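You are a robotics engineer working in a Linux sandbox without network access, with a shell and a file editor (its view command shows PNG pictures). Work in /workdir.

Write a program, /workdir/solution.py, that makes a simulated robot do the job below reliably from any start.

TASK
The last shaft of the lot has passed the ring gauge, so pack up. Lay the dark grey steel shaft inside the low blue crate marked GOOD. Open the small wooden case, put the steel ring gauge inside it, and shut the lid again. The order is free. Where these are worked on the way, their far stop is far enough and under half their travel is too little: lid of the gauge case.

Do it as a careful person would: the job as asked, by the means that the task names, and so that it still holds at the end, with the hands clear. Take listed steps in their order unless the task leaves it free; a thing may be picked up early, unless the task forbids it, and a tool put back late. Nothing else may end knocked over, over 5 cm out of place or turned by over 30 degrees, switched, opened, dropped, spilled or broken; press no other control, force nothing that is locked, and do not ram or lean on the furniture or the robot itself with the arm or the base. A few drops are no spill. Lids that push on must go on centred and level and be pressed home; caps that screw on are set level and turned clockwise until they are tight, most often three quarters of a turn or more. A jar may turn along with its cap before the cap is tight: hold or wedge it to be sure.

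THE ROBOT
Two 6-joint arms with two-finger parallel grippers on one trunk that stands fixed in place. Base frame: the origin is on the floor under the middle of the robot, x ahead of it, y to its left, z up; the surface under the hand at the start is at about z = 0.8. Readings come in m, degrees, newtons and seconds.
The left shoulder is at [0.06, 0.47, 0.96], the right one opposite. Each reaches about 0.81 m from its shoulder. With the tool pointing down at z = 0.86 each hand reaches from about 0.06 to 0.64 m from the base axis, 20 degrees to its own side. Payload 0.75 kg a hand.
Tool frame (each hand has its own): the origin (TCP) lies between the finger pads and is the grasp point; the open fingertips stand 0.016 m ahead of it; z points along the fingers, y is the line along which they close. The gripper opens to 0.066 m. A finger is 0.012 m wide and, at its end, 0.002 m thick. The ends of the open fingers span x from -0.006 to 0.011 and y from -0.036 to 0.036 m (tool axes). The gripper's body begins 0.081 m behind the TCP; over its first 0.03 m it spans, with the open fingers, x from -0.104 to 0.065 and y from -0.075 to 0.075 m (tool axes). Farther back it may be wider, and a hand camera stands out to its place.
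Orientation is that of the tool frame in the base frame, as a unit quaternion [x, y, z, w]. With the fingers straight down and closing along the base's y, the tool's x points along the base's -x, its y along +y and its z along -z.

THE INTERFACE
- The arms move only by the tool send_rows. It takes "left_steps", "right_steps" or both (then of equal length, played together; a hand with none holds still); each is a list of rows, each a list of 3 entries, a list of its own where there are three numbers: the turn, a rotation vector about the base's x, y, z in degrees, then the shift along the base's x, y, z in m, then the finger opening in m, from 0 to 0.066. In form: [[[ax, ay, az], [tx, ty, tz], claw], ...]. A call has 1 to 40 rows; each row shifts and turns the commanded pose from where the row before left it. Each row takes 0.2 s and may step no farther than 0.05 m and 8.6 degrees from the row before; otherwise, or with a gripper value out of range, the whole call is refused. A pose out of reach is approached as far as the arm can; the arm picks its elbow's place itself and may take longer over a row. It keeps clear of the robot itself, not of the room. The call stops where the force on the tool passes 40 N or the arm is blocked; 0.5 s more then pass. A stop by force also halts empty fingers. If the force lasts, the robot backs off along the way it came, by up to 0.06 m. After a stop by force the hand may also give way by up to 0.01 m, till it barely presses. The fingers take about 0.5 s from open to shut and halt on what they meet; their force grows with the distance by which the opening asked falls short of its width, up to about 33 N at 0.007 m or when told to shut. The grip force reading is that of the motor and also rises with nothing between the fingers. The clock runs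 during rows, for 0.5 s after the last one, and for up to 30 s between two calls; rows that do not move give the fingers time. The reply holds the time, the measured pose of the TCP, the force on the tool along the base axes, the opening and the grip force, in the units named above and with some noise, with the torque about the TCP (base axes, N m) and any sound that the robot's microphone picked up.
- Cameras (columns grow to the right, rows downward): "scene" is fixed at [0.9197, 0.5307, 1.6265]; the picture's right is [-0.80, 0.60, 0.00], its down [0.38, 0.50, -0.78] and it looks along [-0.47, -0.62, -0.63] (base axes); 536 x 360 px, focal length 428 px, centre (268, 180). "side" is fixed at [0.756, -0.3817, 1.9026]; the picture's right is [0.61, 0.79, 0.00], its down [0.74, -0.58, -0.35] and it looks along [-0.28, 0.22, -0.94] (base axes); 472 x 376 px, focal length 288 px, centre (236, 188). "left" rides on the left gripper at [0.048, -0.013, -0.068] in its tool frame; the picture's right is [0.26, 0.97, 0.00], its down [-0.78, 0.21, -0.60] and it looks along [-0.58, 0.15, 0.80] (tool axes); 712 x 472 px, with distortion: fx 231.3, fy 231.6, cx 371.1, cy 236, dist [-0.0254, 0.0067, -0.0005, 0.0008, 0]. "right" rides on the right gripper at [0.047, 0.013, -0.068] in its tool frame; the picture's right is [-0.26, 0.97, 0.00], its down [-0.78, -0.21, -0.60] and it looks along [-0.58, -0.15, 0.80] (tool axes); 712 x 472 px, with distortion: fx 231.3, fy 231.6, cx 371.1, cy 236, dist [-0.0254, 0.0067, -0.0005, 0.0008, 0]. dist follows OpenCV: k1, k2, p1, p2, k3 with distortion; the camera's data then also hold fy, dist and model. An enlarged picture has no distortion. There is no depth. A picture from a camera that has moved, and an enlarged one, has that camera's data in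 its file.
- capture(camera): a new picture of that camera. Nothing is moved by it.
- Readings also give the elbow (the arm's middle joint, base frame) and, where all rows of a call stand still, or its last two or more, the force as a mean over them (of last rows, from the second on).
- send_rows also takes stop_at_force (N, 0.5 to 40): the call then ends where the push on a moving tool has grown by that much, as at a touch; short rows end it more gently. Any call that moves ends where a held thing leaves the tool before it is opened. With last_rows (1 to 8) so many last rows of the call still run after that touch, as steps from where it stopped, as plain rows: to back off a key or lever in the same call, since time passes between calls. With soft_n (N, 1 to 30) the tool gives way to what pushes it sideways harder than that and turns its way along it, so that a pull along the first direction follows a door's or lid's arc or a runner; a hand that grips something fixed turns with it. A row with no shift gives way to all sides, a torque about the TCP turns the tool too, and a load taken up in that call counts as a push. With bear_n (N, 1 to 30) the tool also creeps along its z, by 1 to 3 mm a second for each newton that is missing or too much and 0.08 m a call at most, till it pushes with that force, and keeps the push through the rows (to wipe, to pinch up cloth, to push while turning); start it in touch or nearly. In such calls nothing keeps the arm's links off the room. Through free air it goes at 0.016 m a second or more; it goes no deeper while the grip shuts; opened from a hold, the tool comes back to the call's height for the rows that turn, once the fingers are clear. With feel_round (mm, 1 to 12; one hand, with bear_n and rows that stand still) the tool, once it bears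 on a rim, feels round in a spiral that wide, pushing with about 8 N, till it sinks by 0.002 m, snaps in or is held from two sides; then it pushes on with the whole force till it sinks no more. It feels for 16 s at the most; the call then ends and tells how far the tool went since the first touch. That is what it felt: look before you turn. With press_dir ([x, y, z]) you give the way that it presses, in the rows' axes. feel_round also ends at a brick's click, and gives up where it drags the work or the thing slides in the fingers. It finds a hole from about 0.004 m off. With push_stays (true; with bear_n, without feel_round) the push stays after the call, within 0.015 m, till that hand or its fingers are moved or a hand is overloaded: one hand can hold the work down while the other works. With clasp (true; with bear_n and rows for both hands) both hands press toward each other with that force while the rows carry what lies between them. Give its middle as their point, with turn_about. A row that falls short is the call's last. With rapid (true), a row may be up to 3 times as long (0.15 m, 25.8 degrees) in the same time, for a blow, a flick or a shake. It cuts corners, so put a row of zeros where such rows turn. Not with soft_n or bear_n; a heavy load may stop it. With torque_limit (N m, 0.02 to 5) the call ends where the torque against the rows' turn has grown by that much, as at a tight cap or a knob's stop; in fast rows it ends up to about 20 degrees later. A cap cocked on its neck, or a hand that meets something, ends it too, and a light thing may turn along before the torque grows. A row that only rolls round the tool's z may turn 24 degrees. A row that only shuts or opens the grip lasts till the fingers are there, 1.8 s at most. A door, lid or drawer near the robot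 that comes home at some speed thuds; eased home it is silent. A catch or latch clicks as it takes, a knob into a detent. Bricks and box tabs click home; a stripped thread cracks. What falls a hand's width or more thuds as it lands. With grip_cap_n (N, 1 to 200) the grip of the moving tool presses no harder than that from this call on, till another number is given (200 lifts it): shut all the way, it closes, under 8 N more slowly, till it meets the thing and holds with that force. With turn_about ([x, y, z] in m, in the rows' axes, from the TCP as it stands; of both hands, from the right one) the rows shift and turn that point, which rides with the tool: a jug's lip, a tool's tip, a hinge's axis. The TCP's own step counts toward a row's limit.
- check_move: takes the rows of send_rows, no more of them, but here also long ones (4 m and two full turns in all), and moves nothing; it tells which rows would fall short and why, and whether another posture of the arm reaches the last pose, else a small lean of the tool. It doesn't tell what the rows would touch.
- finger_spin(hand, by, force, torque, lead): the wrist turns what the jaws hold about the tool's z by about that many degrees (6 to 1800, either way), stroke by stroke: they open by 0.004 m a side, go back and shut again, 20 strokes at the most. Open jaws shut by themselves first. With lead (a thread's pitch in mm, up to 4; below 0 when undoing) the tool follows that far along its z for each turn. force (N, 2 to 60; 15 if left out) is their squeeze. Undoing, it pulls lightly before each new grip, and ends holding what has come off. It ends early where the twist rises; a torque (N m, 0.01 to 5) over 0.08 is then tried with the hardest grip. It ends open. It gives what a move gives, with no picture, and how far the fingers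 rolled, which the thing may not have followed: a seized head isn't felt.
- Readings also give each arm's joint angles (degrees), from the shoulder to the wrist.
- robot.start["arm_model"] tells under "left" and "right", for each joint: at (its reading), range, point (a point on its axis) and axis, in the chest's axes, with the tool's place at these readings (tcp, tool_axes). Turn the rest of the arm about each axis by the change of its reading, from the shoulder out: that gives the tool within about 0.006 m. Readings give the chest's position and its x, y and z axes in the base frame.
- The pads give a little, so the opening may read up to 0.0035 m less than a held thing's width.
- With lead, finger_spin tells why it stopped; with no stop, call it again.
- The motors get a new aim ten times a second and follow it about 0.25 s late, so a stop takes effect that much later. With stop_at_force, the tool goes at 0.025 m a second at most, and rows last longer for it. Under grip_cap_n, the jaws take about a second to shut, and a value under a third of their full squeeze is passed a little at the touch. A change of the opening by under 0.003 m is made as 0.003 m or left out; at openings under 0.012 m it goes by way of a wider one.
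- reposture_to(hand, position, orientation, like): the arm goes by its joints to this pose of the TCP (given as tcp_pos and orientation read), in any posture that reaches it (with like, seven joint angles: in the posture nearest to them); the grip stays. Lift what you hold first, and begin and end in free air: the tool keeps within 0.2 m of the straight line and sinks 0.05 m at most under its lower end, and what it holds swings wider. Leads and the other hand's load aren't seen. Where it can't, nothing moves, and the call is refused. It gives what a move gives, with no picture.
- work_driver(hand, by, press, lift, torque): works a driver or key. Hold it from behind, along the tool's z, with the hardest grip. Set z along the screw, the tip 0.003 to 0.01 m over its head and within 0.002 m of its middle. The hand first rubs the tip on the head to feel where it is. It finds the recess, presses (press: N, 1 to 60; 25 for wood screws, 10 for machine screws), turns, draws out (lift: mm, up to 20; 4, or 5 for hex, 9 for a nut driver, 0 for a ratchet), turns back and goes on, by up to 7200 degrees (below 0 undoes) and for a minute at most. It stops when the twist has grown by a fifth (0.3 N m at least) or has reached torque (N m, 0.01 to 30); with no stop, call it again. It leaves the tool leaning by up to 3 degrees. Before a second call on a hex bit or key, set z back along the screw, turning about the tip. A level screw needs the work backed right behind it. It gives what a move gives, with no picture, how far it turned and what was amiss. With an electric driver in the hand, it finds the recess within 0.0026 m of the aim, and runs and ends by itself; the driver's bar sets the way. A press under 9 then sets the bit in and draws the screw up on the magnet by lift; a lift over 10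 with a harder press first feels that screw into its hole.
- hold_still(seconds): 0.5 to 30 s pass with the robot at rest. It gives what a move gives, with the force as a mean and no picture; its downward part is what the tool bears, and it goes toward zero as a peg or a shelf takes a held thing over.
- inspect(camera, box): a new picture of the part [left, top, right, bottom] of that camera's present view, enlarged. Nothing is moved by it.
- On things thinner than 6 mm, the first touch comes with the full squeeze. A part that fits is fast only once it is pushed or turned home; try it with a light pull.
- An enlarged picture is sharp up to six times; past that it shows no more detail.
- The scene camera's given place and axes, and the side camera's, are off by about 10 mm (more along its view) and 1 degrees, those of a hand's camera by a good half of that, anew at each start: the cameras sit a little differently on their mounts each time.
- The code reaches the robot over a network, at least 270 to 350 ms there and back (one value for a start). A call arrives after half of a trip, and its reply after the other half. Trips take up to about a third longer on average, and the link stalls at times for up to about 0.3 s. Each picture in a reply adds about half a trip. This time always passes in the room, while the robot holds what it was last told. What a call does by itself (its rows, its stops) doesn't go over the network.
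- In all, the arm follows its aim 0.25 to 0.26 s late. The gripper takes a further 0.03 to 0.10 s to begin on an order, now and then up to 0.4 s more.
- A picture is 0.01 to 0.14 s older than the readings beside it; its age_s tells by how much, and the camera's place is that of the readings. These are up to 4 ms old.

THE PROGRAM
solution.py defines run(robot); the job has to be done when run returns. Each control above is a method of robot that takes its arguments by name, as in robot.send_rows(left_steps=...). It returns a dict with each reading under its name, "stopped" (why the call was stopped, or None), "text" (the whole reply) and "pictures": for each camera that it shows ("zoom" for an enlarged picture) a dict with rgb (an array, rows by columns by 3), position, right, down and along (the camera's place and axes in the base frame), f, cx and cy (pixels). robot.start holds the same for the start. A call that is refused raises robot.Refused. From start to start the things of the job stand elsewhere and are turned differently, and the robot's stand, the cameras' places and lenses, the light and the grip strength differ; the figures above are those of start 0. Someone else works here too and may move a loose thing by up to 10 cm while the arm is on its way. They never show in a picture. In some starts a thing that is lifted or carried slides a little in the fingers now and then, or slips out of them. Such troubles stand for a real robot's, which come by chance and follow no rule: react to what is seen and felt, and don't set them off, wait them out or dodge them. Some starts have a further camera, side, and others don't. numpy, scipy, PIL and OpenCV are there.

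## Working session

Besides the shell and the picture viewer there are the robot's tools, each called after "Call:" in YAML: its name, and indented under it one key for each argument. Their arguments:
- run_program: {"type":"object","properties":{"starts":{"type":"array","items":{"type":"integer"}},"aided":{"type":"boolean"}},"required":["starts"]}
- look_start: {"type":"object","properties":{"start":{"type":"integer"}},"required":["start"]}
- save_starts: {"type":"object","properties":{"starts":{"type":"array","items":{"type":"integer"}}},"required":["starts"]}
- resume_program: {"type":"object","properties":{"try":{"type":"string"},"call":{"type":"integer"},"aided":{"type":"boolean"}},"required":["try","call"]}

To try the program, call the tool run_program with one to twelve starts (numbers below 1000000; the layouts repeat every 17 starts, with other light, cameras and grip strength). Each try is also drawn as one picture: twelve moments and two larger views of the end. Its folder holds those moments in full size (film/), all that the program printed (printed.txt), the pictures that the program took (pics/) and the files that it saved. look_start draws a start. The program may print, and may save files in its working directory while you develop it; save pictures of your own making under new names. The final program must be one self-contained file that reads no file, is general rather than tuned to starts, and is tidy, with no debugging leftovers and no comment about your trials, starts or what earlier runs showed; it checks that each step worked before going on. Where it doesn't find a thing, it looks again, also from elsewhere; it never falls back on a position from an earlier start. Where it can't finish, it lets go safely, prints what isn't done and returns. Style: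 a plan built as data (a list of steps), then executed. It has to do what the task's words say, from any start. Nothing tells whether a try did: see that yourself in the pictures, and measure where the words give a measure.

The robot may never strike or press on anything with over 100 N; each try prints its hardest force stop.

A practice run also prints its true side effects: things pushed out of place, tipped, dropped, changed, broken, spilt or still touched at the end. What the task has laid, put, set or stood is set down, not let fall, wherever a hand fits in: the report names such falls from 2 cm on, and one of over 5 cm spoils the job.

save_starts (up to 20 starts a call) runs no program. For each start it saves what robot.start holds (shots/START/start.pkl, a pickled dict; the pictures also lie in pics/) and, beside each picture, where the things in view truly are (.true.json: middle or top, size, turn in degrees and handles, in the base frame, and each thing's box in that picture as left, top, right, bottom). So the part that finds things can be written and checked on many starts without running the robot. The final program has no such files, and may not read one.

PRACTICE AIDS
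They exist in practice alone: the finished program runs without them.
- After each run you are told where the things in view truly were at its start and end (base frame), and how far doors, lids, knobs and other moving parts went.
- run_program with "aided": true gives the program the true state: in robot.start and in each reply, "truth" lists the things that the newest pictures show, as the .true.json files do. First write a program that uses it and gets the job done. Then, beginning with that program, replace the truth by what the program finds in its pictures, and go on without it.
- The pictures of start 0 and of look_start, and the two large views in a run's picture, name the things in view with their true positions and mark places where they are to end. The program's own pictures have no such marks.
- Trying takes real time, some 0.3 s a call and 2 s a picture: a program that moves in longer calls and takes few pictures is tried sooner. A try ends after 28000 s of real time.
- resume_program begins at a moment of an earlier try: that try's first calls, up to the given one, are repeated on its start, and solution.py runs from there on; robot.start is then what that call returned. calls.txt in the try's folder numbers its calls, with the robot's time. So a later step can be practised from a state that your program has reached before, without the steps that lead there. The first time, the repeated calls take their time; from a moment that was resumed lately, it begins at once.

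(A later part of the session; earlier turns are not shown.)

```bash
cd /workdir; f() { sed -n "/$2/,/$3/p" runs/021_start$1/out.txt | grep -v "^  search" | sed 's/ e \[[^]]*\]//; s/  */ /g' | cut -c1-130; }; echo == 208; f 208 "INJECT drop ring" "STEP shut" | tail -32; echo == 206;  f 206 "INJECT drop ring" "STEP draw" | grep -v " case \[" | tail -32; echo == 209; f 209 "INJECT dropped" "STEP open" | head -30
```

```text
== 208
INJECT drop ring after 17 rows
berth 1.2 [5.9 0. 6.5] [180. 0. 25.]
INJECT shift case [ 86.6 -8.7 -202.1 0. ]
 t244 c99 r -> [396 110 851 | 410 0 25] F [-16 -28 -2] op 30.8 
M#26_1 r case stay 0.07 at [392.1 114.3] yaw 230.9 lid 107.6 off [71.1 -3.7] -8.1 truelid 105.0 dz -0.9
M#26_2 r case free 0.09 at [387. 112.7] yaw 223.4 lid 112.3 off [66. -5.3] -15.6 truelid 105.0 dz 11.5
M#26_3 r case free 0.14 at [418.1 145.7] yaw 292.4 lid 93.3 off [97.1 27.7] 53.4 truelid 105.0 dz 4.5
put the ring gauge in the case: the case is not where it was
 t247 c101 r -> [395 112 875 | 50 0 25] F [-2 -4 -8] op 30.8 
INJECT dropped at [0.3985, 0.1012, 0.9225]
 MOVED ring gauge [399. 104. 873.] -> [444. 75. 805.] yaw -69.0 -67.0 t 249.7
 t250 c102 r -> [324 -16 950 | 60 0 4] F [ 6 12 -4] op 0.0 STOP the held thing left the tool
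put the ring gauge in the case: the ring gauge slipped out of the fingers
 grip r (0.044,) op 44.0 gf 0.1 F [ 6 9 -4] [395 113 916 | 50 0 26] 
 t253 c104 r -> [395 113 966 | 50 0 26] F [13 23 2] op 44.0 
 t260 c105 r -> [330 -423 1000 | 0 0 0] F [12 4 2] op 44.0 
 t265 c106 l -> [408 97 930 | -47 0 0] F [-7 8 1] op 66.0 
M#27_1 l ring free 0.23 at [377. 119.3] yaw 50.1 off [-67. 44.3] dz 0.7
M#27_2 l ring free 1.00 at [434.2 78.8] yaw 0.0 off [-9.8 3.8] dz 0.7
STEP shut the case
== 206
 t233 c88 r -> [337 -8 932 | 59 0 8] F [ -8 -16 -3] op 44.2 
 grip r (0.066,) op 65.9 gf 0.0 F [ 9 14 4] [336 -8 931 | 59 -1 8] 
M#22_1 r ring stay 0.96 at [334.5 -5.9] yaw 138.1 off [-4.5 6.1] dz -0.2
STEP shut the case
 t242 c91 r -> [330 -423 1000 | 0 0 0] F [14 4 4] op 65.9 
 t247 c92 l -> [280 57 957 | -30 0 8] F [ 1 -2 6] op 65.9 
M#23_1 l case stay 0.67 at [310.9 38.5] yaw 351.8 lid 103.5 off [-6.1 1.5] -0.2 truelid 105.0 dz -0.8
M#23_2 l case free 0.68 at [313.3 38.6] yaw 352.3 lid 103.2 off [-3.7 1.6] 0.3 truelid 105.0 dz -0.8
M#23_3 l case free 0.68 at [314.6 38.8] yaw 352.5 lid 103.2 off [-2.4 1.8] 0.5 truelid 105.0 dz -0.8
M#23_4 l case free 0.24 at [307.2 39. ] yaw 357.0 lid 0.0 off [-9.8 2. ] 5.0 truelid 105.0 dz 2.4
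swing 2.7 left [ 0. 0. 30. 40.]
 grip l (0.066,) op 65.9 gf 0.1 F [ 4 -9 2] [275 58 951 | -30 0 7] 
 t254 c95 l -> [219 52 956 | 352 0 30] F [ 2 -3 5] op 65.9 
M#24_1 l case stay 0.90 at [313.4 37.2] yaw 351.7 lid 104.0 off [-3.6 0.2] -0.3 truelid 105.0 dz 2.6
 t256 c97 l -> [236 49 930 | 352 0 30] F [-1 -3 6] op 65.9 
M#25_1 l case stay 0.88 at [314.2 36.9] yaw 351.7 lid 104.2 off [-2.8 -0.1] -0.3 truelid 105.0 dz 0.3
 t258 c99 l -> [246 47 912 | 352 0 30] F [ 0 -4 7] op 65.9 
 grip l (0,) op 27.5 gf 13.3 F [0 3 0] [246 47 913 | -8 0 29] 
 MOVED ring gauge [339. -12. 819.] -> [338. -8. 818.] yaw 10.0 10.0 t 271.8
 MOVED ring gauge [338. -8. 818.] -> [334. -8. 818.] yaw 10.0 10.0 t 276.5
 grip l (0.055,) op 54.7 gf 0.1 F [ 8 -9 3] [368 27 824 | -9 -0 -10] 
 t278 c110 l -> [375 26 863 | -9 -0 -10] F [-18 20 -4] op 54.7 
 t286 c111 l -> [319 46 960 | -120 0 0] F [ 14 -23 6] op 54.7 
 grip l (0.066,) op 65.6 gf 0.1 F [ 12 -20 5] [318 42 961 | -120 -1 0] 
M#26_1 l case stay 0.72 at [311.2 35.9] yaw 352.4 lid 0.0 off [-3.8 -3.1] -0.6 truelid 6.5 dz -3.2
M#26_2 l case free 0.67 at [307.8 38.7] yaw 352.5 lid 0.0 off [-7.2 -0.3] -0.5 truelid 6.5 dz -6.7
M#26_3 l case free 0.67 at [307.5 38.8] yaw 352.5 lid 0.0 off [-7.5 -0.2] -0.5 truelid 6.5 dz -6.7
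M#26_4 l case free 0.44 at [306.2 42.1] yaw 352.4 lid 103.3 off [-8.8 3.1] -0.6 truelid 6.5 dz -12.5
M#26_5 l case free 0.67 at [308.3 38.6] yaw 532.6 lid 0.0 off [-6.7 -0.4] 179.6 truelid 6.5 dz -5.6
M#26_6 l case free 0.67 at [308.2 38.7] yaw 532.6 lid 0.0 off [-6.8 -0.3] 179.6 truelid 6.5 dz -5.6
M#26_7 l case free 0.67 at [308.2 38.7] yaw 532.6 lid 0.0 off [-6.8 -0.3] 179.6 truelid 6.5 dz -5.6
STEP draw the hands back
== 209
INJECT dropped at [0.5613, -0.3878, 1.0072]
 MOVED teel shaft [ 552. -372. 931.] -> [ 556. -382. 880.] yaw -55.0 -37.0 t 59.2
 t59 c22 r -> [572 -403 986 | 7 0 12] F [-14 0 -4] op 0.0 STOP the held thing left the tool
lay the shaft in the crate: the shaft slipped out of the fingers
 grip r (0.024,) op 23.9 gf 0.1 F [-11 0 -8] [561 -378 991 | -36 18 10] 
 t62 c24 r -> [561 -378 1041 | -36 18 10] F [ -3 -1 -10] op 23.9 
 t67 c25 r -> [390 -317 925 | -20 0 16] F [1 0 8] op 23.9 
 grip r (0.066,) op 65.9 gf 0.0 F [ 3 1 -2] [390 -316 930 | -19 0 16] 
M#9_1 r shaft stay 0.12 at [ 524.8 -341.3] yaw -38.6 off [-31.2 40.7] -1.6 dz 3.3
M#9_2 r shaft free 0.13 at [ 531.1 -343.2] yaw -38.6 off [-24.9 38.8] -1.6 dz 5.3
M#9_3 r shaft free 0.87 at [ 660.9 -419.8] yaw -37.0 off [104.9 -37.8] -0.0 dz -8.1
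STEP open the case
INJECT dropped at [0.4184, 0.0315, 0.9734]
 MOVED ring gauge [ 355. -148. 836.] -> [426. 23. 822.] yaw -69.0 -145.0 t 275.3
 t275 c112 l -> [427 68 851 | 312 0 25] F [ 15 -16 0] op 0.0 STOP the held thing left the tool
put the ring gauge in the case: the ring gauge slipped out of the fingers
 grip l (0.044,) op 43.7 gf 0.1 F [ 8 -12 -2] [417 30 960 | -50 -0 28] 
 t278 c114 l -> [417 30 1010 | -50 -0 28] F [ -1 1 -10] op 43.7 
 t282 c115 l -> [400 50 927 | -51 0 8] F [ 3 -5 5] op 43.7 
 grip l (0.066,) op 65.7 gf 0.0 F [-7 9 -7] [397 52 926 | -51 0 8] 
M#29_1 l ring stay 0.69 at [409.2 2.8] yaw -50.4 off [-16.8 -20.2] dz 0.2
M#29_2 l ring free 0.69 at [410.4 2.5] yaw -50.4 off [-15.6 -20.5] dz 1.2
M#29_3 l ring free 0.63 at [427.9 20.4] yaw 0.0 off [ 1.9 -2.6] dz 0.2
STEP shut the case
 t288 c118 l -> [422 93 959 | -78 0 16] F [ 15 -14 2] op 65.7 
M#30_1 l case stay 0.99 at [426.1 68.5] yaw 131.6 lid 107.9 off [-3.9 3.5] -0.4 truelid 105.0 dz -1.0
swing 6.1 left [180. 0. -20. 30.]
 grip l (0.066,) op 65.7 gf 0.0 F [-10 9 -7] [423 93 960 | -78 -1 16] 
 t292 c121 l -> [470 19 957 | 312 0 16] F [-16 20 -9] op 65.7 
 t294 c122 l -> [470 19 957 | -48 0 16] F [-23 23 -7] op 65.7 
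```

```bash
cd /workdir; f() { sed -n "/$2/,/$3/p" runs/021_start$1/out.txt | grep -v "^  search" | sed 's/  */ /g' | cut -c1-140; }; f 205 "INJECT drop ring" "STEP shut" | head -52; grep -c INHAND runs/01[5-9]*/out.txt | cut -d: -f2 | tr '\n' ' '
```

```text
INJECT drop ring after 14 rows
berth 0.2 [7.1 0. 6.1] [ 0. 0. -10.]
INJECT shift case [ 31.4 77.1 -74. 0. ]
INJECT dropped at [0.4499, 0.186, 0.8865]
 MOVED ring gauge [415. 86. 826.] -> [446. 193. 811.] yaw 143.0 -163.0 t 231.1
 t231 c97 l -> [476 313 851 | 2 0 -10] e [ -30.7 -116.4 17.7] F [ 17 -14 -2] op 0.0 STOP the held thing left the tool
put the ring gauge in the case: the ring gauge slipped out of the fingers
 grip l (0.044,) op 43.6 gf 0.1 F [ 7 -7 -6] [446 195 876 | -56 1 -9] 
 t234 c99 l -> [446 195 926 | -56 1 -9] e [ 2.3 -1.3 8.4] F [-1 0 -9] op 43.6 
 t237 c100 l -> [462 184 930 | -35 0 0] e [-0.1 1. -3.7] F [ 9 -8 5] op 43.6 
 grip l (0.066,) op 65.5 gf 0.2 F [-3 3 -6] [461 186 927 | -35 0 -0] 
M#25_1 l ring stay 1.00 at [445.4 197.5] yaw -56.2 off [-0.6 4.5] dz 0.2
route 1.3 left -10 case
grasp 1.1 [320. 0. -10.]
 grip l (0.056,) op 55.4 gf 0.0 F [-2 2 -6] [461 185 928 | -35 0 -0] 
 t246 c104 l -> [445 190 849 | 264 0 -10] e [-0.6 -1.6 7.4] F [ 3 -3 6] op 55.4 
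 t247 c105 l -> [445 190 849 | -96 0 -10] e [ 0.2 0.9 -0.5] F [ 4 -1 5] op 55.4 
M#26_1 l ring stay 1.00 at [444.4 196.5] yaw -56.2 off [-1.6 3.5] dz -1.0
 t250 c107 l -> [444 194 820 | 264 0 -10] e [0.6 0.6 2.1] F [ 7 -7 11] op 55.4 
M#27_1 l ring stay 0.98 at [444.6 196.3] yaw -56.2 off [-1.4 3.3] dz -0.9
 t252 c109 l -> [445 197 815 | 264 0 -10] e [-0.7 -4.5 5. ] F [ 3 -5 18] op 55.4 
 t253 c110 l -> [445 197 815 | -96 0 -10] e [-1.2 -3.3 5.6] F [ 2 -5 19] op 55.4 
 t255 c111 l -> [445 197 797 | 264 0 -10] e [ 0.1 -4.3 23.7] F [-6 5 0] op 55.4 G STOP stopped in row 2 (left hand): the force on the tool c
 t256 c112 l -> [445 197 793 | 264 0 -10] e [ 0.3 -4.6 28.6] F [-9 8 -1] op 55.4 G STOP stopped in row 2 (left hand): the force on the tool 
 t258 c113 l -> [445 197 789 | 264 0 -10] e [-0.1 -2.9 34. ] F [-6 5 -1] op 55.4 G STOP stopped in row 2 (left hand): the force on the tool 
put the ring gauge in the case: the left hand did not get down
 grip l (0.066,) op 65.3 gf 0.1 F [-6 6 -4] [446 195 826 | -95 1 -10] 
 t261 c115 l -> [446 195 876 | -95 1 -10] e [ 1.4 -0.5 -0.2] F [-1 1 -8] op 65.5 
 t266 c116 l -> [461 185 930 | -35 0 0] e [ 2. 0.4 -0.7] F [ 18 -13 0] op 65.5 
M#28_1 l ring stay 1.00 at [444.4 196.1] yaw -56.2 off [-2.6 4.1] dz 0.6
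route 1.3 left -20 case
grasp 0.7 [310. 0. -20.]
 grip l (0.056,) op 55.4 gf 0.0 F [13 -9 3] [462 184 930 | -35 1 -0] 
 t275 c119 l -> [440 181 847 | 254 0 -20] e [-0.9 -2. 4.5] F [ 4 -4 7] op 55.4 
M#29_1 l ring stay 1.00 at [444.5 196.2] yaw -56.2 off [-1.5 4.2] dz -0.8
 MOVED ring gauge [446. 193. 811.] -> [445. 192. 816.] yaw -163.0 -163.0 t 276.8
 MOVED gauge case [442. 230. 810.] -> [441. 230. 815.] yaw 96.0 96.0 t 276.8
 t277 c121 l -> [443 191 819 | 254 0 -20] e [-0.9 -2.5 5.6] F [ 9 -13 17] op 55.1 
 t278 c122 l -> [443 191 819 | -106 0 -20] e [-0.6 -3.1 5.2] F [ 7 -14 21] op 55.1 
 t279 c123 l -> [443 191 819 | -106 0 -20] e [-1.2 -2.5 5.1] F [-13 5 20] op 54.7 
M#30_1 l ring stay 0.97 at [444.3 196.3] yaw -56.2 off [-1.7 3.3] dz -1.8
 t281 c125 l -> [445 198 816 | 254 0 -20] e [-2.9 -8.5 6.3] F [ -6 -10 30] op 55.1 
 t282 c126 l -> [445 198 816 | -106 0 -20] e [-2.8 -8.1 6.6] F [ 2 -3 2] op 55.1 STOP stopped in row 2 (left hand): the force on the tool pa
put the ring gauge in the case: the left arm was stopped: stopped in row 2 (left hand): the force on the tool passed its limit at 40 N (the 
 MOVED ring gauge [445. 192. 816.] -> [439. 190. 816.] yaw -163.0 -169.0 t 284.2
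 grip l (0.066,) op 65.9 gf 0.0 F [ 1 -1 -4] [443 191 823 | -106 1 -19] 
 MOVED ring gauge [439. 190. 816.] -> [435. 187. 811.] yaw -169.0 -172.0 t 285.9
 MOVED gauge case [441. 230. 815.] -> [441. 226. 810.] yaw 92.0 89.0 t 285.9
 t286 c128 l -> [443 191 873 | -106 1 -19] e [ 2.3 -1.9 3.2] F [-1 1 -8] op 66.1 
 t291 c129 l -> [461 185 930 | -35 0 0] e [ 0.1 -1. -1.9] F [ 21 -16 2] op 66.1 
M#31_1 l ring stay 0.00 at [444.3 196.3] yaw -56.2 off [9.3 9.3] dz 0.5
M#31_2 l ring free 1.00 at [435.2 191.2] yaw -56.2 off [0.2 4.2] dz 3.2
3 2 2 6 4 3 0 0 0 0 3 2 2 2 2 2 2 3 3 6 7 5 3 4 4 
```

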